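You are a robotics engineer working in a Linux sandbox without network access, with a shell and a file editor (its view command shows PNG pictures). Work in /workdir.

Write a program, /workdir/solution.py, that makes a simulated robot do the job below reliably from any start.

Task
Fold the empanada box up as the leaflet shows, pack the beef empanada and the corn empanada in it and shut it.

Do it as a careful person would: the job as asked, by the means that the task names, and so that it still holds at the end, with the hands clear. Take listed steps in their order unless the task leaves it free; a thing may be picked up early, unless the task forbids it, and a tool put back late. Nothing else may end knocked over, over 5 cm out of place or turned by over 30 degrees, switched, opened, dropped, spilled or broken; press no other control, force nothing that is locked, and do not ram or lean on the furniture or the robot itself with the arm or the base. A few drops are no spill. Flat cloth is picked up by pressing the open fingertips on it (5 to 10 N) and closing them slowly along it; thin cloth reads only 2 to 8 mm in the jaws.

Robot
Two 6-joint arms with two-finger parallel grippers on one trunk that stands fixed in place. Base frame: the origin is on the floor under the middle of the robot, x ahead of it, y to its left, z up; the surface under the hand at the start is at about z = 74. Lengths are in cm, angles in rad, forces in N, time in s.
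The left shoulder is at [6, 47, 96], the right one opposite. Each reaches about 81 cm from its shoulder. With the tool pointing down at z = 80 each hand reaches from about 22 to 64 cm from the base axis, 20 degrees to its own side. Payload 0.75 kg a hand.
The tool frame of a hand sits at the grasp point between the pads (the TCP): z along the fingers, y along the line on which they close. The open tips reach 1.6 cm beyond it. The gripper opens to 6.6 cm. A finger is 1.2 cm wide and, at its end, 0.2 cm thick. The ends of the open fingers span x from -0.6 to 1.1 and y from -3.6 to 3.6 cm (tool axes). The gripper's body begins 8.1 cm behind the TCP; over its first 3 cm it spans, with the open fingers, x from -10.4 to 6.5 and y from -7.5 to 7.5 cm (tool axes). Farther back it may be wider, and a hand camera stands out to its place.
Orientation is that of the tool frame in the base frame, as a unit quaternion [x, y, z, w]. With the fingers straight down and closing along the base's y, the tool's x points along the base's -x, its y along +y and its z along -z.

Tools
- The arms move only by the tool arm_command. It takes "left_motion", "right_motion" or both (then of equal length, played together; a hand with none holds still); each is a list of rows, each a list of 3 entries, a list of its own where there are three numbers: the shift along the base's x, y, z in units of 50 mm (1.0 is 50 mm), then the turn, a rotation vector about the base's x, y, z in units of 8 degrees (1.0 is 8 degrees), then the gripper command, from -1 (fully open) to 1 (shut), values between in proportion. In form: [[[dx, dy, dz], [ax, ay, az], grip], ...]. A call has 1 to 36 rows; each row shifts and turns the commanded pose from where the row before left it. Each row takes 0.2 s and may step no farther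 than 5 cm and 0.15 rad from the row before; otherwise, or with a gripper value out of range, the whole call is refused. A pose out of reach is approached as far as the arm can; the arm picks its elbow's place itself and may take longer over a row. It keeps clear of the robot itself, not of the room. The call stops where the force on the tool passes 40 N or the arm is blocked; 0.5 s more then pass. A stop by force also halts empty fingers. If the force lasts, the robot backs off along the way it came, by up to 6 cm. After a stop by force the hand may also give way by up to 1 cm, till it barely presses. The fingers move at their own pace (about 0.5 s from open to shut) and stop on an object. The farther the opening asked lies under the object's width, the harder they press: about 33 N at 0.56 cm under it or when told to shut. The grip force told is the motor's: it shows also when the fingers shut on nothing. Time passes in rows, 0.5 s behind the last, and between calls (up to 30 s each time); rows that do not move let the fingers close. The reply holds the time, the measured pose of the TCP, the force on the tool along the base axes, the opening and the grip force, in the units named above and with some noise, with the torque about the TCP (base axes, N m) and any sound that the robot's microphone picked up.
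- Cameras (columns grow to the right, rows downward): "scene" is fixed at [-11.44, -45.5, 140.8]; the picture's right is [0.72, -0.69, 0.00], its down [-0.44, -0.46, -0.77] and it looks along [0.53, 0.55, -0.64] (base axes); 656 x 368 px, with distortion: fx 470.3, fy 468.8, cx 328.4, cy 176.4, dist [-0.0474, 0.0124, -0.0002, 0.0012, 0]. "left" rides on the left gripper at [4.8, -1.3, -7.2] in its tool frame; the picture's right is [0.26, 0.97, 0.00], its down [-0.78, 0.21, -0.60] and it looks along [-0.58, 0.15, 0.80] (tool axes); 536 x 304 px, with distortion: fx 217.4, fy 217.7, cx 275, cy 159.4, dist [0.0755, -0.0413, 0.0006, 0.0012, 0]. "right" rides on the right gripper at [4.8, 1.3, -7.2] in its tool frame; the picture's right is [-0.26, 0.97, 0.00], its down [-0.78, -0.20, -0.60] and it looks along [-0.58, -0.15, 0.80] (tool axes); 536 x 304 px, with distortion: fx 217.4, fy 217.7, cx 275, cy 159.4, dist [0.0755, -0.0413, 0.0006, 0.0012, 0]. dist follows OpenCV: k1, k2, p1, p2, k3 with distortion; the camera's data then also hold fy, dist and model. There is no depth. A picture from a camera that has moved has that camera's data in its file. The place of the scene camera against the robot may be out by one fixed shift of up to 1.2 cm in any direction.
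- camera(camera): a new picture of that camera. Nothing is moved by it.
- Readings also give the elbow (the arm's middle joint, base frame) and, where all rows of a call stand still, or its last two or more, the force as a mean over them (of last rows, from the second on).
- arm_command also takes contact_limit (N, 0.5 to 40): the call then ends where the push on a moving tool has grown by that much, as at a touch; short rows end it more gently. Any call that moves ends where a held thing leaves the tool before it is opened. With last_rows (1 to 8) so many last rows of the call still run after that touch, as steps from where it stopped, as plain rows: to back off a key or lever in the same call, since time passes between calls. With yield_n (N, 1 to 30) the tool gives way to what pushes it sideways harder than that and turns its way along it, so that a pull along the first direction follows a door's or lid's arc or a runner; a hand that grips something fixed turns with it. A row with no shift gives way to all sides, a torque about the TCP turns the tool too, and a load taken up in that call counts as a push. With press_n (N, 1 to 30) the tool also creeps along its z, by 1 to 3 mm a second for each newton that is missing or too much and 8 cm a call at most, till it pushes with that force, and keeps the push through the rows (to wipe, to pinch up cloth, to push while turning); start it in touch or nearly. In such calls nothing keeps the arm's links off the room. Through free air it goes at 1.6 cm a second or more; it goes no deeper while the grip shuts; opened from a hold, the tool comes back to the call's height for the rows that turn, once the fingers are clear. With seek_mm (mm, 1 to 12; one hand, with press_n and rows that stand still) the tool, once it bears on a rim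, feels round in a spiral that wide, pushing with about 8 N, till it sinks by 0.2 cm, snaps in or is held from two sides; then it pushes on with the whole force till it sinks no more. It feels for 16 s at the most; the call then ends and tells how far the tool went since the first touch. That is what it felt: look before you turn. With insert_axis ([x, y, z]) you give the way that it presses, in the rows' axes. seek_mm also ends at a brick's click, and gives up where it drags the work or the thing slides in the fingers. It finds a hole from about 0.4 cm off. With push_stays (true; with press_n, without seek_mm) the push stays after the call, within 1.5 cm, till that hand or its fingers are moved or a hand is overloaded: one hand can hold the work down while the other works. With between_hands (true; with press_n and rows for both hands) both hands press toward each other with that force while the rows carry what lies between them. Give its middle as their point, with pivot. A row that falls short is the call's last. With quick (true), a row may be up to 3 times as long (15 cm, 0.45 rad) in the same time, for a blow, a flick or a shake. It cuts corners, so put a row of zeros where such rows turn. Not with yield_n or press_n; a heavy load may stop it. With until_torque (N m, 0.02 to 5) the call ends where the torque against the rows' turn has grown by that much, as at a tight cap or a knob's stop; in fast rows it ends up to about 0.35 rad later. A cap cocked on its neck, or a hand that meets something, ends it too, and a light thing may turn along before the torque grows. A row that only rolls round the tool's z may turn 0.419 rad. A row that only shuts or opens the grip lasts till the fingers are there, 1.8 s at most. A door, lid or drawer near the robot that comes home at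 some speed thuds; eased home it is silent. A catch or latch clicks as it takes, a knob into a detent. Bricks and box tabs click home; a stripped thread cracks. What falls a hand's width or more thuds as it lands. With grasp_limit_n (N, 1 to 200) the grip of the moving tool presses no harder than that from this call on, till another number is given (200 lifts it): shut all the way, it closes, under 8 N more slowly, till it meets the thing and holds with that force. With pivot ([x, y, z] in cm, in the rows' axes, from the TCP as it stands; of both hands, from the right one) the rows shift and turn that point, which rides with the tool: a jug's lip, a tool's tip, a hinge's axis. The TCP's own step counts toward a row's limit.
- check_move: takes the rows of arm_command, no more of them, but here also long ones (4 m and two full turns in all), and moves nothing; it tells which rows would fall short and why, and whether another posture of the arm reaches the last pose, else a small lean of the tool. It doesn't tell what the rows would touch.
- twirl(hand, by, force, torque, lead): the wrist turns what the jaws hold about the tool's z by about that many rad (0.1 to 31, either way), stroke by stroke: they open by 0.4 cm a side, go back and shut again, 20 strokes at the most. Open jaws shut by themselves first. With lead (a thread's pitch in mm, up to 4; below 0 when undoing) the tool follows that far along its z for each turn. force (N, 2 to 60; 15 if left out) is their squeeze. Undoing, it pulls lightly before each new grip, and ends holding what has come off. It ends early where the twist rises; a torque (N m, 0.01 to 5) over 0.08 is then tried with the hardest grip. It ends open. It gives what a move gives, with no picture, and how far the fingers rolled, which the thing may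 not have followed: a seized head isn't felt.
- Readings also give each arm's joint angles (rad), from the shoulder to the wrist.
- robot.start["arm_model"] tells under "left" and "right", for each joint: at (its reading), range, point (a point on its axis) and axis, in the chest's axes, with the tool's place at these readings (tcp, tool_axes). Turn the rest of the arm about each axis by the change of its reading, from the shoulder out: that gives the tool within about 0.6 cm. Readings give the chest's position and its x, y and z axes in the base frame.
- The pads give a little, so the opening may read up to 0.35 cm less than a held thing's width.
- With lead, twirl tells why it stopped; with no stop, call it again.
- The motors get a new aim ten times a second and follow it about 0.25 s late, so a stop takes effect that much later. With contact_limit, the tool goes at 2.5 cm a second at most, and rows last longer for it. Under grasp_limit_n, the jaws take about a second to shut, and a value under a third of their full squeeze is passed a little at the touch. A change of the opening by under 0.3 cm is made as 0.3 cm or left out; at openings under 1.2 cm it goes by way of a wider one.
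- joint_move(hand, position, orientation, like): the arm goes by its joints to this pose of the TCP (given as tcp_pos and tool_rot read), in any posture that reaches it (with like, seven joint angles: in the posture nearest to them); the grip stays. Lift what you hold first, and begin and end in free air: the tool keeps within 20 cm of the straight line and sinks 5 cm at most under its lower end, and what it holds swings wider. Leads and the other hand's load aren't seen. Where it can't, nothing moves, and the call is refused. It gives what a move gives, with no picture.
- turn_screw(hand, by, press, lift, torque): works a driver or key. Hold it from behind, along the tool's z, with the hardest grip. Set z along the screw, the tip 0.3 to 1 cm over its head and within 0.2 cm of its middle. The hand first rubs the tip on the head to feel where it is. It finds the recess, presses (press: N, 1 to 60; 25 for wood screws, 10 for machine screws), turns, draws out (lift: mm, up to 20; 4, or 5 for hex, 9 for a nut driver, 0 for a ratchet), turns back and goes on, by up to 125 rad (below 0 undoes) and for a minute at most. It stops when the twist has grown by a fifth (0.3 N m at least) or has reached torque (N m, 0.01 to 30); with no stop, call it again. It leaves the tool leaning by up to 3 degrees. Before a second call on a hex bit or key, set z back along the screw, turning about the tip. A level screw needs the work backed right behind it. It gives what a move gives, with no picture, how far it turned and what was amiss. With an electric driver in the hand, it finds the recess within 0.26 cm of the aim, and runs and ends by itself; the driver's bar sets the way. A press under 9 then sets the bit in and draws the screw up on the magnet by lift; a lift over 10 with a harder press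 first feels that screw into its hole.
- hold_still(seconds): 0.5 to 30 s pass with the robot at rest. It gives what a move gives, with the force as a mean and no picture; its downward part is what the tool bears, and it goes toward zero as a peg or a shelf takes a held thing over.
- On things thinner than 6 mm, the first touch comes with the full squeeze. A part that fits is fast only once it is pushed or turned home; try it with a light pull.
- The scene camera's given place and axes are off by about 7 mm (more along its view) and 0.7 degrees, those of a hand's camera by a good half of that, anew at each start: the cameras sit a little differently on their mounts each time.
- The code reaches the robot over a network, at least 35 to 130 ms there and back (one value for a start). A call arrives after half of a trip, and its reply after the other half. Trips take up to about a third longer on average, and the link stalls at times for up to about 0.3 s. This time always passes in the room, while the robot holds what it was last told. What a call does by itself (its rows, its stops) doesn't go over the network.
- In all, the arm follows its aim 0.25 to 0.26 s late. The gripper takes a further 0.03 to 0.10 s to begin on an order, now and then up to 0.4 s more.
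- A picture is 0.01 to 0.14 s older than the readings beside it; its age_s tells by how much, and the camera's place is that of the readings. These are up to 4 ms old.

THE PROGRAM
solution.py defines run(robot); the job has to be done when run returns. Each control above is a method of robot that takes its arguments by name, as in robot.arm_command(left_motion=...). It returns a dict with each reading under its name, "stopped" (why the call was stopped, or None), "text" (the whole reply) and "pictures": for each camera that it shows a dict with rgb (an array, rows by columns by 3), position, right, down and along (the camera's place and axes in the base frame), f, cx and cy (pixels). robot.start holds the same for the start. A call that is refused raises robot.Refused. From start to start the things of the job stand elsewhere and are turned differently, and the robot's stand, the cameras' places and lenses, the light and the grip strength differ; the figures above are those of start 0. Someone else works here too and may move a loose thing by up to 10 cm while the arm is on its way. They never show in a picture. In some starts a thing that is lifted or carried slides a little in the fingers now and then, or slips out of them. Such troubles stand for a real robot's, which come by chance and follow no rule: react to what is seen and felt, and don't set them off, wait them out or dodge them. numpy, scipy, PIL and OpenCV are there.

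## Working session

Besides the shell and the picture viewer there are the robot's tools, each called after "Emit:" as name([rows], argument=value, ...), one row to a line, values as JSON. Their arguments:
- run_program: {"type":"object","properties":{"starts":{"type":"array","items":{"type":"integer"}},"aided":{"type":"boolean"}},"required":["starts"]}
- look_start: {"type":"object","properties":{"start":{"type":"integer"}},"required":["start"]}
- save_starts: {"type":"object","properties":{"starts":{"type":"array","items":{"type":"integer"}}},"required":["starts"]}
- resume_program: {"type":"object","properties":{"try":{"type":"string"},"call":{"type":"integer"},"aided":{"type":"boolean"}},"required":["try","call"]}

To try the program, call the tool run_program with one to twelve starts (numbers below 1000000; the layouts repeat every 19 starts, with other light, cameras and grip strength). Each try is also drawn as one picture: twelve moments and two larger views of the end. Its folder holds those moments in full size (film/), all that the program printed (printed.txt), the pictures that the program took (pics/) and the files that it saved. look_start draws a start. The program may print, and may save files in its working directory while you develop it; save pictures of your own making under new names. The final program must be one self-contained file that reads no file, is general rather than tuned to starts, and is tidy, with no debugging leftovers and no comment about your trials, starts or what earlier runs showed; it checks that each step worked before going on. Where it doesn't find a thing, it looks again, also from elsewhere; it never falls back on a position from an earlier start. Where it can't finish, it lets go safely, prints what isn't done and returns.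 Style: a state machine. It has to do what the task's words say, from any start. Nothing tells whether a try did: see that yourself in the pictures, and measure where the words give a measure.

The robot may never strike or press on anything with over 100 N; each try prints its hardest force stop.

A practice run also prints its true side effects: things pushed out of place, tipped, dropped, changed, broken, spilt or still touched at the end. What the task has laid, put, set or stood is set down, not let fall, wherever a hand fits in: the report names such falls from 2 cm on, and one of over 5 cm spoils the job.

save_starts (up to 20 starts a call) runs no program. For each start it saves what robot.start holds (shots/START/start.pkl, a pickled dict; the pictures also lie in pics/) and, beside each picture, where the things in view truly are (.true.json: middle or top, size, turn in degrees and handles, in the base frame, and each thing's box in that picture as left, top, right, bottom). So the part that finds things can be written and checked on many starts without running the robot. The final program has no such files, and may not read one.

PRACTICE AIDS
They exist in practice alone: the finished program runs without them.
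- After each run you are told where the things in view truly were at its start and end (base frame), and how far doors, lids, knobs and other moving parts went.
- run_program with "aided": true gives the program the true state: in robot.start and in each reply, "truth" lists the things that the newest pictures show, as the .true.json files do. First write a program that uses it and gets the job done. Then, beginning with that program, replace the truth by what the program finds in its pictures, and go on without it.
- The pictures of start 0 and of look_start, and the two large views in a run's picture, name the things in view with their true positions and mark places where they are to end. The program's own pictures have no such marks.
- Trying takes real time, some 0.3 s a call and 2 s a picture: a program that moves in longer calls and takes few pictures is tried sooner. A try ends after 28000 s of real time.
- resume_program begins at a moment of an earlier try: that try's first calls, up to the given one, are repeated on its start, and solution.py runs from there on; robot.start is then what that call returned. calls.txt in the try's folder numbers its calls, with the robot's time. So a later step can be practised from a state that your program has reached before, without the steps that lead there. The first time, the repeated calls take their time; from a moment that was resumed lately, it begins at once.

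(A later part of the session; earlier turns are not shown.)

Emit:
run_program(starts=[2,3,4,7,11,13,14,17], aided=true)

```text
start 2: the program ran to its end; ended at 1662 s after 546 calls; force stops 0; side effects: none; picture: runs/066_start2/film.png
truly, at the start (base frame, cm): empanada box middle [31.7, 5.4, 74.1], turned 29.0 degrees; beef empanada middle [35.9, -26.0, 76.1], turned 108.0 degrees; empanada box inside top [31.6, 5.5, 74.3], turned 29.0 degrees; corn empanada middle [45.7, -24.1, 76.1], turned 93.0 degrees; empanada box back wall middle [26.9, 14.1, 74.1], turned to -0.0 degrees (shut 90.0, open 0.0); empanada box right side middle [40.9, 10.4, 74.1], turned to 0.0 degrees (shut 90.0, open 0.0); empanada box right back ear middle [36.1, 19.0, 74.1], turned to 0.0 degrees (shut 90.0, open 0.0); empanada box front wall middle [36.5, -3.3, 74.1], turned to -0.0 degrees (shut 90.0, open 0.0); empanada box left side middle [22.6, 0.3, 74.1], turned to 0.0 degrees (shut 90.0, open 0.0); empanada box right front ear middle [45.7, 1.4, 74.1], turned to -0.0 degrees (shut 90.0, open 0.0); empanada box left back ear middle [17.9, 9.0, 74.1], turned to 0.0 degrees (shut 90.0, open 0.0); empanada box lid middle [22.4, 22.3, 74.1], turned to -0.0 degrees (shut 90.0, open 0.0); empanada box wall top middle [37.8, -5.6, 74.1], turned to -0.0 degrees (shut 90.0, open 0.0); empanada box right lid wing middle [30.5, 27.1, 74.1], turned to 0.0 degrees (shut 90.0, open 0.0); empanada box inner wall middle [39.0, -7.9, 74.1], turned to 0.0 degrees (shut 90.0, open 0.0); empanada box left front ear middle [27.5, -8.6, 74.1], turned to -0.0 degrees (shut 90.0, open 0.0)
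truly, at the end (base frame, cm): empanada box inside top [34.2, 7.7, 74.3], turned 2.0 degrees; serving board middle [40.9, -24.9, 74.4], turned 101.0 degrees; empanada box left back ear middle [28.3, 14.6, 76.4], turned to 89.4 degrees (shut 90.0, open 0.0); empanada box back wall middle [33.9, 15.3, 76.4], turned to 87.2 degrees (shut 90.0, open 0.0); empanada box lid middle [34.2, 8.2, 78.6], turned to 92.9 degrees (shut 90.0, open 0.0); empanada box left lid wing middle [26.7, 7.7, 76.9], turned to 96.7 degrees (shut 90.0, open 0.0); empanada box left side middle [26.0, 7.2, 76.4], turned to 89.5 degrees (shut 90.0, open 0.0); empanada box right side middle [42.4, 7.8, 76.4], turned to 89.5 degrees (shut 90.0, open 0.0); empanada box wall top middle [34.4, 0.1, 78.7], turned to 80.6 degrees (shut 90.0, open 0.0)
truly, parts that move: empanada box back wall turns from 90 (shut) to 0 (open) degrees: -0 at the start, -2.8 to 90.7 on the way, 87.2 at the end; empanada box right side turns from 90 (shut) to 0 (open) degrees: 0 at the start, 0 to 138.8 on the way, 89.5 at the end; empanada box right back ear turns from 90 (shut) to 0 (open) degrees: 0 at the start, -6.8 to 149.7 on the way, 89.4 at the end; empanada box front wall turns from 90 (shut) to 0 (open) degrees: -0 at the start, -0 to 92.7 on the way, 89.4 at the end; empanada box left side turns from 90 (shut) to 0 (open) degrees: 0 at the start, 0 to 137.7 on the way, 89.5 at the end; empanada box right front ear turns from 90 (shut) to 0 (open) degrees: -0 at the start, -6.1 to 122.4 on the way, 89.6 at the end; empanada box left back ear turns from 90 (shut) to 0 (open) degrees: 0 at the start, -6.7 to 150.6 on the way, 89.4 at the end; empanada box lid turns from 90 (shut) to 0 (open) degrees: -0 at the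 start, -0.3 to 98.7 on the way, 92.9 at the end
pack: the empanada is not in the fingers
The box is folded, packed and shut.

start 3: the program ran to its end; ended at 1848 s after 590 calls; force stops 0; side effects: none; picture: runs/066_start3/film.png
truly, at the start (base frame, cm): empanada box middle [48.4, 34.2, 74.1], turned -9.0 degrees; beef empanada middle [48.0, -8.9, 76.1], turned -108.0 degrees; empanada box inside top [48.4, 34.4, 74.3], turned -9.0 degrees; corn empanada middle [39.0, -4.7, 76.1], turned -123.0 degrees; empanada box left side middle [38.0, 35.8, 74.1], turned to 0.0 degrees (shut 90.0, open 0.0); empanada box front wall middle [46.9, 24.4, 74.1], turned to -0.0 degrees (shut 90.0, open 0.0); empanada box back wall middle [49.8, 44.1, 74.1], turned to -0.0 degrees (shut 90.0, open 0.0); empanada box wall top middle [46.5, 21.9, 74.1], turned to -0.0 degrees (shut 90.0, open 0.0); empanada box left front ear middle [36.6, 25.7, 74.1], turned to -0.0 degrees (shut 90.0, open 0.0); empanada box right side middle [58.7, 32.7, 74.1], turned to 0.0 degrees (shut 90.0, open 0.0); empanada box left back ear middle [39.5, 45.5, 74.1], turned to 0.0 degrees (shut 90.0, open 0.0); empanada box inner wall middle [46.1, 19.3, 74.1], turned to 0.0 degrees (shut 90.0, open 0.0); empanada box right front ear middle [57.1, 22.6, 74.1], turned to -0.0 degrees (shut 90.0, open 0.0); empanada box right back ear middle [60.1, 42.5, 74.1], turned to 0.0 degrees (shut 90.0, open 0.0); empanada box lid middle [51.2, 53.4, 74.1], turned to 0.0 degrees (shut 90.0, open 0.0); empanada box left lid wing middle [42.0, 55.0, 74.1], turned to 0.0 degrees (shut 90.0, open 0.0)
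truly, at the end (base frame, cm): empanada box back wall middle [30.2, 22.4, 76.4], turned to 87.7 degrees (shut 90.0, open 0.0); empanada box lid middle [30.7, 15.3, 78.5], turned to 93.1 degrees (shut 90.0, open 0.0); empanada box left lid wing middle [23.2, 14.5, 76.8], turned to 96.5 degrees (shut 90.0, open 0.0); empanada box left side middle [22.6, 14.1, 76.4], turned to 89.5 degrees (shut 90.0, open 0.0); empanada box right side middle [38.9, 15.2, 76.4], turned to 89.2 degrees (shut 90.0, open 0.0); empanada box wall top middle [31.2, 7.3, 78.7], turned to 82.4 degrees (shut 90.0, open 0.0); empanada box inner wall middle [31.2, 7.7, 76.5], turned to 96.7 degrees (shut 90.0, open 0.0); serving board middle [43.9, -7.1, 74.4], turned -116.0 degrees; empanada box front wall middle [31.3, 7.0, 76.4], turned to 89.4 degrees (shut 90.0, open 0.0)
truly, parts that move: empanada box left side turns from 90 (shut) to 0 (open) degrees: 0 at the start, 0 to 135.6 on the way, 89.5 at the end; empanada box front wall turns from 90 (shut) to 0 (open) degrees: -0 at the start, -1.5 to 93.1 on the way, 89.4 at the end; empanada box back wall turns from 90 (shut) to 0 (open) degrees: -0 at the start, -1.3 to 90.6 on the way, 87.7 at the end; empanada box wall top turns from 90 (shut) to 0 (open) degrees: -0 at the start, -0 to 112.2 on the way, 82.4 at the end; empanada box left front ear turns from 90 (shut) to 0 (open) degrees: -0 at the start, -0.8 to 122.2 on the way, 89.6 at the end; empanada box right side turns from 90 (shut) to 0 (open) degrees: 0 at the start, 0 to 136.1 on the way, 89.2 at the end; empanada box left back ear turns from 90 (shut) to 0 (open) degrees: 0 at the start, -1.6 to 150.4 on the way, 89.5 at the end; empanada box inner wall turns from 90 (shut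) to 0 (open) degrees: 0 at the start, 0 to 108.4 on the way, 96.7 at the end
ears: stopped in row 11 (left hand): the arm was blocked (hand on the other arm); the commanded pose is now the measured one
wings: the wing+ is not in the fingers
The box is folded, packed and shut.

start 4: the program ran to its end; ended at 372 s after 125 calls; force stops 0; side effects: none; picture: runs/066_start4/film.png
truly, at the start (base frame, cm): empanada box middle [29.1, 23.6, 74.1], turned 155.0 degrees; beef empanada middle [44.6, -14.3, 76.1], turned -31.0 degrees; empanada box inside top [29.0, 23.5, 74.3], turned 155.0 degrees; corn empanada middle [38.4, -22.1, 76.1], turned -46.0 degrees; empanada box left back ear middle [34.4, 10.3, 74.1], turned to 0.0 degrees (shut 90.0, open 0.0); empanada box back wall middle [24.9, 14.6, 74.1], turned to -0.0 degrees (shut 90.0, open 0.0); empanada box left side middle [38.5, 19.3, 74.1], turned to 0.0 degrees (shut 90.0, open 0.0); empanada box left lid wing middle [29.4, 1.9, 74.1], turned to 0.0 degrees (shut 90.0, open 0.0); empanada box lid middle [21.0, 6.1, 74.1], turned to 0.0 degrees (shut 90.0, open 0.0); empanada box left front ear middle [42.8, 28.5, 74.1], turned to -0.0 degrees (shut 90.0, open 0.0); empanada box front wall middle [33.3, 32.6, 74.1], turned to -0.0 degrees (shut 90.0, open 0.0); empanada box right side middle [19.6, 28.0, 74.1], turned to 0.0 degrees (shut 90.0, open 0.0); empanada box lid flap middle [17.2, -2.0, 74.1], turned to 0.0 degrees (shut 90.0, open 0.0); empanada box wall top middle [34.3, 35.0, 74.1], turned to -0.0 degrees (shut 90.0, open 0.0); serving board middle [41.5, -18.2, 74.4], turned -38.0 degrees; empanada box inner wall middle [35.4, 37.3, 74.1], turned to 0.0 degrees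 (shut 90.0, open 0.0)
truly, at the end (base frame, cm): empanada box middle [39.4, 11.6, 74.2], turned 146.0 degrees; beef empanada middle [45.4, -15.4, 76.1], turned -35.0 degrees; empanada box inside top [39.3, 11.4, 74.3], turned 146.0 degrees; corn empanada middle [38.8, -22.8, 76.1], turned -50.0 degrees; empanada box right front ear middle [38.3, 24.6, 76.5], turned to 9.7 degrees (shut 90.0, open 0.0); empanada box right side middle [32.2, 16.5, 76.4], turned to 76.4 degrees (shut 90.0, open 0.0); serving board middle [42.2, -19.2, 74.4], turned -42.0 degrees; empanada box lid flap middle [23.5, -11.8, 74.2], turned to 0.0 degrees (shut 90.0, open 0.0); empanada box inner wall middle [47.9, 24.0, 74.2], turned to 0.8 degrees (shut 90.0, open 0.0); empanada box wall top middle [46.5, 21.9, 74.2], turned to 0.0 degrees (shut 90.0, open 0.0); empanada box front wall middle [45.0, 19.8, 74.2], turned to 0.0 degrees (shut 90.0, open 0.0); empanada box left lid wing middle [36.1, -9.9, 74.2], turned to 0.1 degrees (shut 90.0, open 0.0); empanada box right back ear middle [26.7, 8.3, 76.3], turned to 0.2 degrees (shut 90.0, open 0.0); empanada box lid middle [28.5, -4.4, 74.1], turned to 0.0 degrees (shut 90.0, open 0.0)
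truly, parts that move: empanada box left back ear turns from 90 (shut) to 0 (open) degrees: 0 at the start, -0.2 to 57.7 on the way, 10.3 at the end; empanada box back wall turns from 90 (shut) to 0 (open) degrees: -0 at the start, -0 to 0.2 on the way, -0 at the end; empanada box left side turns from 90 (shut) to 0 (open) degrees: 0 at the start, 0 to 19 on the way, 8.7 at the end; empanada box left lid wing turns from 90 (shut) to 0 (open) degrees: 0 at the start, 0 to 0.1 on the way, 0.1 at the end; empanada box lid turns from 90 (shut) to 0 (open) degrees: 0 at the start, -0.2 to 0 on the way, 0 at the end; empanada box left front ear turns from 90 (shut) to 0 (open) degrees: -0 at the start, -0.1 to -0 on the way, -0.1 at the end; empanada box front wall turns from 90 (shut) to 0 (open) degrees: -0 at the start, -0 to 0.1 on the way, 0 at the end; empanada box right side turns from 90 (shut) to 0 (open) degrees: 0 at the start, 0 to 128.7 on the way, 76.4 at the end
sides: the hands cannot get at the side-
sides: the hands cannot get at the side-
sides: the hands cannot get at the side-
sides: the hands cannot get at the side-

start 7: the program ran to its end; ended at 1755 s after 538 calls; force stops 0; side effects: none; picture: runs/066_start7/film.png
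truly, at the start (base frame, cm): empanada box middle [35.9, 8.4, 74.1], turned 9.0 degrees; beef empanada middle [34.5, -17.4, 76.1], turned -12.0 degrees; empanada box inside top [35.9, 8.6, 74.3], turned 9.0 degrees; corn empanada middle [31.2, -26.9, 76.1], turned -27.0 degrees; serving board middle [32.8, -22.1, 74.4], turned -19.0 degrees; empanada box back wall middle [34.3, 18.2, 74.1], turned to -0.0 degrees (shut 90.0, open 0.0); empanada box left side middle [25.6, 6.7, 74.1], turned to 0.0 degrees (shut 90.0, open 0.0); empanada box left back ear middle [24.0, 16.5, 74.1], turned to 0.0 degrees (shut 90.0, open 0.0); empanada box right side middle [46.2, 10.1, 74.1], turned to 0.0 degrees (shut 90.0, open 0.0); empanada box right back ear middle [44.6, 19.9, 74.1], turned to 0.0 degrees (shut 90.0, open 0.0); empanada box front wall middle [37.5, -1.4, 74.1], turned to -0.0 degrees (shut 90.0, open 0.0); empanada box lid middle [32.8, 27.5, 74.1], turned to 0.0 degrees (shut 90.0, open 0.0); empanada box left front ear middle [27.3, -3.3, 74.1], turned to -0.0 degrees (shut 90.0, open 0.0); empanada box wall top middle [38.0, -3.9, 74.1], turned to -0.0 degrees (shut 90.0, open 0.0); empanada box left lid wing middle [23.4, 26.2, 74.1], turned to 0.0 degrees (shut 90.0, open 0.0); empanada box inner wall middle [38.4, -6.4, 74.1], turned to 0.0 degrees (shut 90.0, open 0.0)
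truly, at the end (base frame, cm): serving board middle [32.8, -22.1, 74.4], turned -19.0 degrees; empanada box back wall middle [33.8, 16.9, 76.4], turned to 87.7 degrees (shut 90.0, open 0.0); empanada box lid middle [34.4, 9.8, 78.5], turned to 93.2 degrees (shut 90.0, open 0.0); empanada box left lid wing middle [26.9, 8.9, 76.8], turned to 96.3 degrees (shut 90.0, open 0.0); empanada box left side middle [26.3, 8.4, 76.4], turned to 89.5 degrees (shut 90.0, open 0.0); empanada box right side middle [42.6, 9.9, 76.4], turned to 89.2 degrees (shut 90.0, open 0.0)
truly, parts that move: empanada box back wall turns from 90 (shut) to 0 (open) degrees: -0 at the start, -2.2 to 90.6 on the way, 87.7 at the end; empanada box left side turns from 90 (shut) to 0 (open) degrees: 0 at the start, 0 to 136.5 on the way, 89.5 at the end; empanada box left back ear turns from 90 (shut) to 0 (open) degrees: 0 at the start, -2.5 to 149.4 on the way, 89.4 at the end; empanada box right side turns from 90 (shut) to 0 (open) degrees: 0 at the start, 0 to 135.7 on the way, 89.2 at the end; empanada box right back ear turns from 90 (shut) to 0 (open) degrees: 0 at the start, -2.3 to 150.6 on the way, 89.8 at the end; empanada box front wall turns from 90 (shut) to 0 (open) degrees: -0 at the start, -0 to 90.5 on the way, 89.4 at the end; empanada box lid turns from 90 (shut) to 0 (open) degrees: 0 at the start, -0.2 to 93.2 on the way, 93.2 at the end; empanada box left front ear turns from 90 (shut) to 0 (open) degrees: -0 at the start, -2.8 to 122.7 on the way, 89.6 at the end
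front: the box is not where it was
flap: out of the right arm's reach
The box is folded, packed and shut.

start 11: the program ran to its end; ended at 1763 s after 609 calls; force stops 2, the hardest at 40 N; side effects: none; picture: runs/066_start11/film.png
truly, at the start (base frame, cm): empanada box middle [34.3, 28.8, 74.1], turned 170.0 degrees; beef empanada middle [36.3, -13.6, 76.1], turned 6.0 degrees; empanada box inside top [34.2, 28.6, 74.3], turned 170.0 degrees; corn empanada middle [36.1, -23.6, 76.1], turned -9.0 degrees; empanada box left side middle [44.5, 27.0, 74.1], turned to 0.0 degrees (shut 90.0, open 0.0); empanada box left front ear middle [46.2, 37.0, 74.1], turned to -0.0 degrees (shut 90.0, open 0.0); empanada box front wall middle [36.0, 38.6, 74.1], turned to -0.0 degrees (shut 90.0, open 0.0); empanada box wall top middle [36.4, 41.1, 74.1], turned to -0.0 degrees (shut 90.0, open 0.0); empanada box inner wall middle [36.8, 43.6, 74.1], turned to 0.0 degrees (shut 90.0, open 0.0); empanada box leaflet middle [65.1, 33.3, 87.3], turned -88.0 degrees; empanada box left back ear middle [42.8, 17.3, 74.1], turned to 0.0 degrees (shut 90.0, open 0.0); empanada box back wall middle [32.6, 19.0, 74.1], turned to -0.0 degrees (shut 90.0, open 0.0); empanada box lid flap middle [29.4, 0.9, 74.1], turned to 0.0 degrees (shut 90.0, open 0.0); empanada box right side middle [24.0, 30.5, 74.1], turned to 0.0 degrees (shut 90.0, open 0.0); empanada box right front ear middle [25.8, 40.6, 74.1], turned to -0.0 degrees (shut 90.0, open 0.0); serving board middle [36.2, -18.6, 74.4], turned -1.0 degrees
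truly, at the end (base frame, cm): empanada box middle [38.5, 16.3, 74.2], turned 171.0 degrees; beef empanada middle [36.3, -13.6, 76.1], turned 6.0 degrees; empanada box inside top [38.5, 16.2, 74.3], turned 171.0 degrees; corn empanada middle [36.1, -23.6, 76.1], turned -9.0 degrees; empanada box right front ear middle [34.1, 24.9, 76.8], turned to 80.6 degrees (shut 90.0, open 0.0); empanada box wall top middle [40.1, 26.8, 78.0], turned to 34.9 degrees (shut 90.0, open 0.0); empanada box inner wall middle [39.8, 24.8, 79.2], turned to 71.7 degrees (shut 90.0, open 0.0); serving board middle [36.2, -18.6, 74.4], turned -1.0 degrees; empanada box right side middle [30.2, 17.6, 76.4], turned to 81.9 degrees (shut 90.0, open 0.0); empanada box lid flap middle [35.1, -6.8, 85.1], turned to 43.6 degrees (shut 90.0, open 0.0); empanada box right back ear middle [31.6, 9.9, 76.7], turned to 89.1 degrees (shut 90.0, open 0.0); empanada box left side middle [46.9, 15.1, 76.4], turned to 81.9 degrees (shut 90.0, open 0.0); empanada box leaflet middle [65.1, 33.3, 87.3], turned -88.0 degrees; empanada box lid middle [35.9, -1.1, 78.7], turned to 39.7 degrees (shut 90.0, open 0.0); empanada box right lid wing middle [26.6, 0.0, 78.9], turned to 0.1 degrees (shut 90.0, open 0.0); empanada box left back ear middle [43.3, 8.0, 76.7], turned to 85.7 degrees (shut 90.0, open 0.0)
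truly, parts that move: empanada box left side turns from 90 (shut) to 0 (open) degrees: 0 at the start, -0.3 to 137.8 on the way, 81.9 at the end; empanada box left front ear turns from 90 (shut) to 0 (open) degrees: -0 at the start, -4.6 to 121.8 on the way, 80.6 at the end; empanada box front wall turns from 90 (shut) to 0 (open) degrees: -0 at the start, -0 to 93.5 on the way, 50.5 at the end; empanada box wall top turns from 90 (shut) to 0 (open) degrees: -0 at the start, -0 to 84.2 on the way, 34.9 at the end; empanada box inner wall turns from 90 (shut) to 0 (open) degrees: 0 at the start, 0 to 130.8 on the way, 71.7 at the end; empanada box left back ear turns from 90 (shut) to 0 (open) degrees: 0 at the start, -5 to 149.8 on the way, 85.7 at the end; empanada box back wall turns from 90 (shut) to 0 (open) degrees: -0 at the start, -5.6 to 2.6 on the way, -0 at the end; empanada box lid flap turns from 90 (shut) to 0 (open) degrees: 0 at the start, 0 to 79.3 on the way, 43.6 at the end
sides: stopped in row 3 (left hand): the force on the tool passed its limit at 40 N (the readings are from after the stop); the commanded pose is now the measured one
front: stopped in row 2 (right hand): the force on the tool passed its limit at 40 N (the readings are from after the stop); the commanded pose is now the measured one
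front: the front does not come right
Not done: lock the front wall, lift the lid, fold the wings, fold the flap, raise the back wall, pack the empanadas, shut the box

start 13: the program ran to its end; ended at 675 s after 232 calls; force stops 0; side effects: none; picture: runs/066_start13/film.png
truly, at the start (base frame, cm): empanada box middle [36.5, 21.0, 74.1], turned 174.0 degrees; beef empanada middle [42.7, -19.6, 76.1], turned 0.0 degrees; empanada box inside top [36.5, 20.9, 74.3], turned 174.0 degrees; corn empanada middle [41.5, -29.6, 76.1], turned -15.0 degrees; empanada box back wall middle [35.4, 11.2, 74.1], turned to -0.0 degrees (shut 90.0, open 0.0); empanada box lid middle [34.3, 1.8, 74.1], turned to 0.0 degrees (shut 90.0, open 0.0); empanada box right back ear middle [25.1, 12.4, 74.1], turned to 0.0 degrees (shut 90.0, open 0.0); empanada box right lid wing middle [24.9, 2.6, 74.1], turned to 0.0 degrees (shut 90.0, open 0.0); empanada box left back ear middle [45.7, 10.1, 74.1], turned to 0.0 degrees (shut 90.0, open 0.0); empanada box left lid wing middle [43.6, 0.5, 74.1], turned to 0.0 degrees (shut 90.0, open 0.0); empanada box right side middle [26.1, 22.2, 74.1], turned to 0.0 degrees (shut 90.0, open 0.0); empanada box lid flap middle [33.3, -7.1, 74.1], turned to 0.0 degrees (shut 90.0, open 0.0); empanada box left side middle [46.8, 19.9, 74.1], turned to 0.0 degrees (shut 90.0, open 0.0); serving board middle [42.1, -24.6, 74.4], turned -7.0 degrees; empanada box front wall middle [37.6, 30.9, 74.1], turned to -0.0 degrees (shut 90.0, open 0.0); empanada box right front ear middle [27.3, 32.3, 74.1], turned to -0.0 degrees (shut 90.0, open 0.0)
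truly, at the end (base frame, cm): empanada box middle [43.9, 18.8, 74.2], turned 162.0 degrees; beef empanada middle [42.7, -19.6, 76.1], turned 0.0 degrees; empanada box inside top [43.9, 18.7, 74.3], turned 162.0 degrees; corn empanada middle [41.5, -29.6, 76.1], turned -15.0 degrees; empanada box right front ear middle [37.1, 31.7, 74.2], turned to 0.7 degrees (shut 90.0, open 0.0); serving board middle [42.1, -24.6, 74.4], turned -7.0 degrees; empanada box right side middle [34.0, 22.0, 74.2], turned to 0.0 degrees (shut 90.0, open 0.0); empanada box inner wall middle [48.5, 33.2, 74.2], turned to 0.0 degrees (shut 90.0, open 0.0); empanada box wall top middle [47.7, 30.7, 74.2], turned to -0.0 degrees (shut 90.0, open 0.0); empanada box front wall middle [47.0, 28.3, 74.2], turned to 0.3 degrees (shut 90.0, open 0.0); empanada box right back ear middle [31.0, 12.6, 74.2], turned to 0.0 degrees (shut 90.0, open 0.0); empanada box left front ear middle [55.2, 25.9, 76.4], turned to -1.2 degrees (shut 90.0, open 0.0); empanada box lid flap middle [35.3, -8.1, 74.2], turned to 0.1 degrees (shut 90.0, open 0.0); empanada box left side middle [52.0, 16.2, 76.4], turned to 80.7 degrees (shut 90.0, open 0.0); empanada box back wall middle [40.9, 9.4, 74.2], turned to 0.0 degrees (shut 90.0, open 0.0)
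truly, parts that move: empanada box back wall turns from 90 (shut) to 0 (open) degrees: -0 at the start, -0.3 to 1.5 on the way, 0 at the end; empanada box lid turns from 90 (shut) to 0 (open) degrees: 0 at the start, 0 to 0.2 on the way, 0 at the end; empanada box right back ear turns from 90 (shut) to 0 (open) degrees: 0 at the start, 0 to 1.4 on the way, 0 at the end; empanada box right lid wing turns from 90 (shut) to 0 (open) degrees: 0 at the start, -0.1 to 0.1 on the way, -0 at the end; empanada box left back ear turns from 90 (shut) to 0 (open) degrees: 0 at the start, -1.5 to 57.9 on the way, 8.5 at the end; empanada box left lid wing turns from 90 (shut) to 0 (open) degrees: 0 at the start, 0 to 0.1 on the way, 0.1 at the end; empanada box right side turns from 90 (shut) to 0 (open) degrees: 0 at the start, 0 to 0 on the way, 0 at the end; empanada box lid flap turns from 90 (shut) to 0 (open) degrees: 0 at the start, 0 to 0.1 on the way, 0.1 at the end
sides: the edge did not come up
sides: the edge did not come up
sides: the edge did not come up
sides: the edge did not come up

start 14: the program ran to its end; ended at 1761 s after 567 calls; force stops 0; side effects: none; picture: runs/066_start14/film.png
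truly, at the start (base frame, cm): empanada box middle [37.1, 20.4, 74.1], turned -166.0 degrees; beef empanada middle [34.9, -21.4, 76.1], turned 57.0 degrees; empanada box inside top [37.1, 20.3, 74.3], turned -166.0 degrees; corn empanada middle [42.5, -27.8, 76.1], turned 42.0 degrees; serving board middle [38.7, -24.6, 74.4], turned 50.0 degrees; empanada box right side middle [27.0, 17.9, 74.1], turned to 0.0 degrees (shut 90.0, open 0.0); empanada box right back ear middle [29.4, 8.4, 74.1], turned to 0.0 degrees (shut 90.0, open 0.0); empanada box back wall middle [39.5, 10.8, 74.1], turned to -0.0 degrees (shut 90.0, open 0.0); empanada box right lid wing middle [32.7, -0.9, 74.1], turned to 0.0 degrees (shut 90.0, open 0.0); empanada box lid flap middle [43.9, -7.0, 74.1], turned to 0.0 degrees (shut 90.0, open 0.0); empanada box right front ear middle [24.5, 27.8, 74.1], turned to -0.0 degrees (shut 90.0, open 0.0); empanada box front wall middle [34.7, 30.1, 74.1], turned to -0.0 degrees (shut 90.0, open 0.0); empanada box lid middle [41.7, 1.7, 74.1], turned to 0.0 degrees (shut 90.0, open 0.0); empanada box left side middle [47.2, 22.9, 74.1], turned to 0.0 degrees (shut 90.0, open 0.0); empanada box wall top middle [34.1, 32.6, 74.1], turned to -0.0 degrees (shut 90.0, open 0.0); empanada box left back ear middle [49.5, 13.4, 74.1], turned to 0.0 degrees (shut 90.0, open 0.0)
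truly, at the end (base frame, cm): empanada box middle [35.9, 8.1, 74.1], turned -1.0 degrees; serving board middle [38.7, -24.6, 74.4], turned 50.0 degrees; empanada box left back ear middle [30.5, 15.6, 76.4], turned to 89.8 degrees (shut 90.0, open 0.0); empanada box back wall middle [36.1, 15.9, 76.4], turned to 87.4 degrees (shut 90.0, open 0.0); empanada box lid middle [36.0, 8.8, 78.4], turned to 94.5 degrees (shut 90.0, open 0.0); empanada box left lid wing middle [28.5, 8.8, 76.7], turned to 97.2 degrees (shut 90.0, open 0.0); empanada box left side middle [27.8, 8.3, 76.4], turned to 89.7 degrees (shut 90.0, open 0.0); empanada box right side middle [44.1, 7.9, 76.4], turned to 89.5 degrees (shut 90.0, open 0.0); empanada box wall top middle [35.8, 0.8, 78.7], turned to 80.6 degrees (shut 90.0, open 0.0)
truly, parts that move: empanada box right side turns from 90 (shut) to 0 (open) degrees: 0 at the start, 0 to 138.9 on the way, 89.5 at the end; empanada box right back ear turns from 90 (shut) to 0 (open) degrees: 0 at the start, -6.8 to 150.3 on the way, 89.8 at the end; empanada box back wall turns from 90 (shut) to 0 (open) degrees: -0 at the start, -2.9 to 90.6 on the way, 87.4 at the end; empanada box right lid wing turns from 90 (shut) to 0 (open) degrees: 0 at the start, 0 to 172 on the way, 96.1 at the end; empanada box lid flap turns from 90 (shut) to 0 (open) degrees: 0 at the start, 0 to 116.2 on the way, 85.1 at the end; empanada box right front ear turns from 90 (shut) to 0 (open) degrees: -0 at the start, -6.2 to 122.3 on the way, 89.6 at the end; empanada box front wall turns from 90 (shut) to 0 (open) degrees: -0 at the start, -0 to 93.2 on the way, 89.4 at the end; empanada box lid turns from 90 (shut) to 0 (open) degrees: 0 at the start, -0.2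 to 98.1 on the way, 94.5 at the end
pack: the empanada is not between the fingers
pack: stopped in row 4 (right hand): the held thing left the tool; the commanded pose is now the measured one
The box is folded, packed and shut.

start 17: the program ran to its end; ended at 1435 s after 430 calls; force stops 0; side effects: none; picture: runs/066_start17/film.png
truly, at the start (base frame, cm): empanada box middle [41.2, 36.6, 74.1], turned 28.0 degrees; beef empanada middle [46.2, -10.8, 76.1], turned 83.0 degrees; empanada box inside top [41.1, 36.8, 74.3], turned 28.0 degrees; corn empanada middle [55.9, -13.1, 76.1], turned 68.0 degrees; empanada box back wall middle [36.4, 45.4, 74.1], turned to -0.0 degrees (shut 90.0, open 0.0); empanada box right back ear middle [45.6, 50.2, 74.1], turned to 0.0 degrees (shut 90.0, open 0.0); empanada box right side middle [50.3, 41.6, 74.1], turned to 0.0 degrees (shut 90.0, open 0.0); empanada box left back ear middle [27.3, 40.4, 74.1], turned to 0.0 degrees (shut 90.0, open 0.0); empanada box left side middle [32.0, 31.7, 74.1], turned to 0.0 degrees (shut 90.0, open 0.0); empanada box lid middle [32.0, 53.6, 74.1], turned to -0.0 degrees (shut 90.0, open 0.0); empanada box front wall middle [45.9, 27.9, 74.1], turned to -0.0 degrees (shut 90.0, open 0.0); empanada box right lid wing middle [40.1, 58.3, 74.1], turned to 0.0 degrees (shut 90.0, open 0.0); empanada box right front ear middle [55.1, 32.6, 74.1], turned to -0.0 degrees (shut 90.0, open 0.0); empanada box wall top middle [47.1, 25.6, 74.1], turned to -0.0 degrees (shut 90.0, open 0.0); empanada box left lid wing middle [23.6, 49.4, 74.1], turned to 0.0 degrees (shut 90.0, open 0.0); empanada box left front ear middle [36.8, 22.7, 74.1], turned to -0.0 degrees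 (shut 90.0, open 0.0)
truly, at the end (base frame, cm): empanada box middle [30.9, 21.6, 74.1], turned 177.0 degrees; beef empanada middle [46.2, -10.8, 76.1], turned 83.0 degrees; empanada box inside top [30.9, 21.4, 74.3], turned 177.0 degrees; corn empanada middle [55.9, -13.1, 76.1], turned 68.0 degrees; empanada box wall top middle [31.2, 28.9, 78.7], turned to 80.5 degrees (shut 90.0, open 0.0); empanada box front wall middle [31.2, 29.2, 76.4], turned to 89.4 degrees (shut 90.0, open 0.0); empanada box inner wall middle [31.2, 28.5, 76.5], turned to 98.5 degrees (shut 90.0, open 0.0); empanada box right side middle [22.7, 22.0, 76.4], turned to 88.7 degrees (shut 90.0, open 0.0); empanada box left side middle [39.1, 21.2, 76.4], turned to 88.7 degrees (shut 90.0, open 0.0); empanada box right back ear middle [24.9, 14.5, 76.5], turned to 89.7 degrees (shut 90.0, open 0.0); empanada box left back ear middle [36.2, 14.0, 76.4], turned to 89.7 degrees (shut 90.0, open 0.0); empanada box lid flap middle [29.6, -5.8, 78.8], turned to 25.7 degrees (shut 90.0, open 0.0); empanada box back wall middle [30.4, 11.7, 74.1], turned to -0.0 degrees (shut 90.0, open 0.0); serving board middle [51.0, -11.9, 74.4], turned 76.0 degrees
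truly, parts that move: empanada box back wall turns from 90 (shut) to 0 (open) degrees: -0 at the start, -0.7 to 2.7 on the way, -0 at the end; empanada box right back ear turns from 90 (shut) to 0 (open) degrees: 0 at the start, -0.2 to 150.3 on the way, 89.7 at the end; empanada box right side turns from 90 (shut) to 0 (open) degrees: 0 at the start, 0 to 134.9 on the way, 88.7 at the end; empanada box left back ear turns from 90 (shut) to 0 (open) degrees: 0 at the start, -0.8 to 150.2 on the way, 89.7 at the end; empanada box left side turns from 90 (shut) to 0 (open) degrees: 0 at the start, 0 to 137.1 on the way, 88.7 at the end; empanada box lid turns from 90 (shut) to 0 (open) degrees: -0 at the start, -0.3 to 44 on the way, 14 at the end; empanada box front wall turns from 90 (shut) to 0 (open) degrees: -0 at the start, -0 to 94.7 on the way, 89.4 at the end; empanada box right lid wing turns from 90 (shut) to 0 (open) degrees: 0 at the start, 0 to 0.1 on the way, 0.1 at the end
front: the box is not where it was
front: the box is not where it was
lid: the lid does not come right
Not done: lift the lid, fold the wings, fold the flap, raise the back wall, pack the empanadas, shut the box
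```

```bash
cd /workdir
W=150 ./lg 066_start13 'JOB Fold' | sed -n '1,200p' | grep -v "take_edge |.*|r\|take_edge |.*|l\|touch_down" | awk 'NR<=34'
```

```text
JOB Fold side- 0.60 left (5.7, 0, 1, 22) hold ([3.3, 16.6], 40) at [31.0, 32.9],182 cpu0
82 perform |l e[0.54,0.06,0.34] 1.3 F[-7,1,1] | 31.0,33.0,-178 S-=134 Ef-=-0.6 Eb-=0
83 wait 31.0,33.0,-178 S-=136 Ef-=-1.9 Eb-=-1.5
84 perform |l e[-0,0.02,0.19] 0.3 F[0,-1,-3] | 31.0,33.0,-178 S-=81 Ef-=-1.3 Eb-=8
90 INSPECT err[0.2, -0.3],-0.9 S-~87(81) | 31.1,33.1,-178  cpu2
== 90 sides t=261 wall=400 cpu=26
MOVE left grip [-8.2, -3.5, 1.8] to [43.3, 18.8],161 in 10
98 INSPECT err[-0.2, -0.3],-0.4 S-~86(81) | 43.5,19.1,161  cpu1
JOB SideStart back ear+ 0.82 right (0, 0, -1, 26, 14) hold ([3.3, 2.1], 40) at [43.3, 18.8],161 cpu6
107 lift_edge |r e[0.24,-0.6,0.17] 1.7 F[1,10,1] |l e[-0.3,0.11,-0.04] 0.9 F[13,-4,34] | 43.5,19.0,161 
109 take_edge |r e[0.32,0.03,0.04] 0.5 F[0,6,2] | 43.6,19.0,161 
110 take_edge |r e[-0.12,0.01,0.11] 0.4 F[0,1,-3] | 43.6,19.0,161 
112 lift_edge |r e[0.19,-0.62,0.22] 1.8 F[1,10,1] |l e[-0.4,0.12,-0.04] 1.2 F[5,-3,33] | 43.6,19.0,161 
114 take_edge |r e[0.14,0.09,0.02] 0.2 F[-1,7,2] | 43.7,19.0,161 
115 take_edge |r e[-0.07,0.08,0.16] 0.6 F[0,-1,-2] | 43.7,19.0,161 
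117 lift_edge |r e[0.27,-0.58,0.16] 2.0 F[1,10,0] |l e[-0.51,0.11,-0.02] 1.5 F[12,-4,34] | 43.7,19.0,161 
119 take_edge |r e[0.28,0.11,0.09] 0.5 F[-0,7,2] | 43.8,19.0,161 
120 take_edge |r e[-0.03,0.06,0.21] 0.5 F[2,1,-2] | 43.8,19.0,161 
122 lift_edge |r e[0.32,-0.58,0.3] 1.6 F[1,9,2] |l e[-0.59,0.12,-0.04] 1.5 F[8,-3,31] | 43.8,19.0,161 
124 take_edge |r e[0.26,0.16,0.12] 0.3 F[-0,5,1] | 43.8,19.0,161 
125 take_edge |r e[0.02,0.07,0.26] 0.5 F[1,0,-3] | 43.8,19.0,161 
!! sides: Trouble the edge did not come up @ sides do run perform take_edge
== 129 sides t=374 wall=598 cpu=34
132 INSPECT err[-0.2, -0.2],-0.4 S-~86(81) | 43.8,19.0,162  cpu1
JOB SideStart back ear+ 0.79 right (0, -25, -1, 26, 14) hold ([3.3, -0.8], -18) at [43.6, 18.8],162 cpu0
141 lift_edge |r e[0.61,-0.56,0.19] 2.0 F[0,10,0] |l e[-0.05,0.06,-0.07] 0.3 F[-2,-1,25] | 43.8,19.0,162 
143 take_edge |r e[0.27,0.09,0.21] 0.5 F[-1,6,2] | 43.8,19.0,162 
144 take_edge |r e[0.08,0.05,0.22] 0.5 F[-0,-0,-3] | 43.8,19.0,162 
146 lift_edge |r e[0.51,-0.65,0.16] 2.0 F[1,10,2] |l e[-0.06,0.06,-0.07] 0.3 F[-0,-2,26] | 43.8,19.0,162 
148 take_edge |r e[0.27,0.02,0.24] 0.6 F[-1,6,1] | 43.8,19.0,162 
149 take_edge |r e[-0.06,0.01,0.22] 0.7 F[-1,-0,-3] | 43.8,19.0,162 
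151 lift_edge |r e[0.48,-0.58,0.21] 2.2 F[1,10,2] |l e[-0.06,0.07,-0.07] 0.2 F[4,-2,24] | 43.8,19.0,162 
153 take_edge |r e[0.18,0.07,0.14] 0.4 F[-0,3,1] | 43.8,19.0,162 
154 take_edge |r e[0,0.03,0.14] 0.6 F[1,-0,-3] | 43.8,19.0,162 
```

```bash
cd /workdir && W=170 ./lg 066_start17 'JOB LidLift' | head -24; grep -n "^JOB LidLift\|^MOVE" runs/066_start17/log.txt | tail -8 | cut -c1-140; grep -h "^JOB LidLift" -A14 runs/066_start{2,3,7,14}/log.txt | grep "JOB\|lift_edge" | cut -c1-170
```

```text
JOB LidLift lid 1.00 right (0, 0, -1, 22) hold ([-0.0, -0.8], -18) at [31.6, 21.8],177 cpu0
317 touch_down |r e[0.23,0.31,-0.34] 0.3 F[0,-1,3] | 31.0,21.4,177 
319 lift_edge |r e[0.63,-0.96,0.33] 1.7 F[-0,1,-3] |l e[0.16,-0.15,-0.1] 0.2 F[2,-0,25] | 31.0,21.4,177 
320 perform |r e[0.04,-0.05,0.02] 0.2 F[-0,-0,2] |l e[0.16,-0.14,-0.1] 0.2 F[1,1,24] | 31.0,21.4,177 
321 perform |r e[-0.04,-0.01,0.11] 0.3 F[4,9,-1] | 31.0,21.4,177 
322 wait 31.0,21.4,177 
323 perform |r e[-0.01,-0.15,-0.07] 0.2 F[-3,-5,-1] | 31.0,21.4,177 
332 INSPECT err[0.3, 0.6],0.4  | 31.0,21.5,177  cpu26
== 332 lid t=1008 wall=1759 cpu=101
JOB LidLift lid 1.00 right (0, 0, -1, 22) hold ([-0.0, -0.8], -18) at [31.3, 22.1],177 cpu0
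341 touch_down |r e[0.21,0.28,-0.28] 0.5 F[-1,-1,3] | 31.0,21.5,177 
343 lift_edge |r e[0.64,-1,0.28] 1.9 F[0,1,-3] |l e[-0.05,-0.19,-0.13] 0.3 F[-1,2,27] | 31.0,21.5,177 
344 perform |r e[0.08,0.06,-0.02] 0.2 F[-0,-1,1] |l e[-0.04,-0.17,-0.13] 0.3 F[-1,1,28] | 31.0,21.5,177 
345 perform |r e[-0.06,-0.16,0.19] 0.3 F[4,10,-1] | 31.0,21.5,177 
346 wait 31.0,21.5,177 
347 perform |r e[-0.09,-0.13,0.13] 0.2 F[-3,-4,-1] | 31.0,21.5,177 
355 INSPECT err[0.3, 0.5],0.2  | 30.9,21.5,177  cpu26
== 355 lid t=1106 wall=1942 cpu=128
JOB LidLift lid 1.00 right (0, 0, -1, 22) hold ([-0.0, -0.8], -18) at [31.2, 22.0],177 cpu0
365 touch_down |r e[0.26,0.26,-0.29] 0.6 F[-1,-1,3] | 30.9,21.5,177 
367 lift_edge |r e[0.67,-1.03,0.29] 1.4 F[-0,1,-4] |l e[0.08,-0.11,-0.11] 0.5 F[2,-0,30] | 30.9,21.5,177 
368 perform |r e[0.06,0.16,-0.1] 0.5 F[1,1,2] |l e[0.08,-0.11,-0.11] 0.5 F[3,0,27] | 30.9,21.5,177 
369 perform |r e[-0.09,-0.16,0.13] 0.4 F[5,10,-1] | 30.9,21.5,177 
370 wait 31.0,21.5,177 
123:MOVE left grip [-8.2, -3.5, 1.8] to [44.6, 22.8],130 in 6
223:MOVE left grip [-8.2, -3.5, 1.8] to [31.4, 22.7],178 in 11
309:JOB LidLift lid 1.00 right (0, 0, -1, 22) hold ([-0.0, -0.8], -18) at [31.6, 21.8],177 cpu0
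337:JOB LidLift lid 1.00 right (0, 0, -1, 22) hold ([-0.0, -0.8], -18) at [31.3, 22.1],177 cpu0
365:JOB LidLift lid 1.00 right (0, 0, -1, 22) hold ([-0.0, -0.8], -18) at [31.2, 22.0],177 cpu0
393:JOB LidLift lid 1.00 right (0, 0, -1, 22) hold ([-0.0, -0.8], -18) at [31.1, 21.9],177 cpu0
422:JOB LidLift lid 1.00 right (0, 0, -1, 22) hold ([-0.0, -0.8], -18) at [31.1, 22.0],177 cpu0
450:JOB LidLift lid 1.00 right (0, 0, -1, 22) hold ([-0.0, -0.8], -18) at [31.1, 22.0],177 cpu0
JOB LidLift lid 1.00 right (3.5, 0, -1, 22) hold ([-0.0, -0.8], -18) at [37.5, 23.1],180 cpu4
295 lift_edge |r e[0.25,-0.18,0.27] 0.7 F[2,7,-0] |l e[0.04,-0.08,-0.1] 0.1 F[7,-3,30] | 37.0,23.1,-180 B=3.4 L=27 Fl=3.6
JOB LidLift lid 0.62 left (-3.5, 0, 1, 22) hold ([-0.0, -0.8], 40) at [34.5, 14.4],-48 cpu7
274 lift_edge |l e[-0.21,0.06,0.3] 0.6 F[4,10,2] |r e[0.01,-0.44,-0.04] 1.6 F[3,-3,26] | 34.4,14.9,-47 B=8 L=22 Fl=3.6
JOB LidLift lid 1.00 right (3.5, 0, -1, 22) hold ([-0.0, -0.8], -18) at [35.5, 16.2],-150 cpu5
285 lift_edge |r e[0.32,-0.14,0.44] 0.9 F[3,8,0] |l e[-0.01,-0.24,-0.16] 0.4 F[4,-4,29] | 35.4,17.2,-149 B=4.3 L=26 Fl=3.9
JOB LidLift lid 1.00 right (3.5, 0, -1, 22) hold ([-0.0, -0.8], -18) at [33.8, 24.3],178 cpu4
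305 lift_edge |r e[0.01,-0.24,0.21] 0.8 F[1,10,1] |l e[0.36,0.07,-0.1] 0.5 F[-2,-1,26] | 34.1,24.5,178 L=31 Fl=4.7
```

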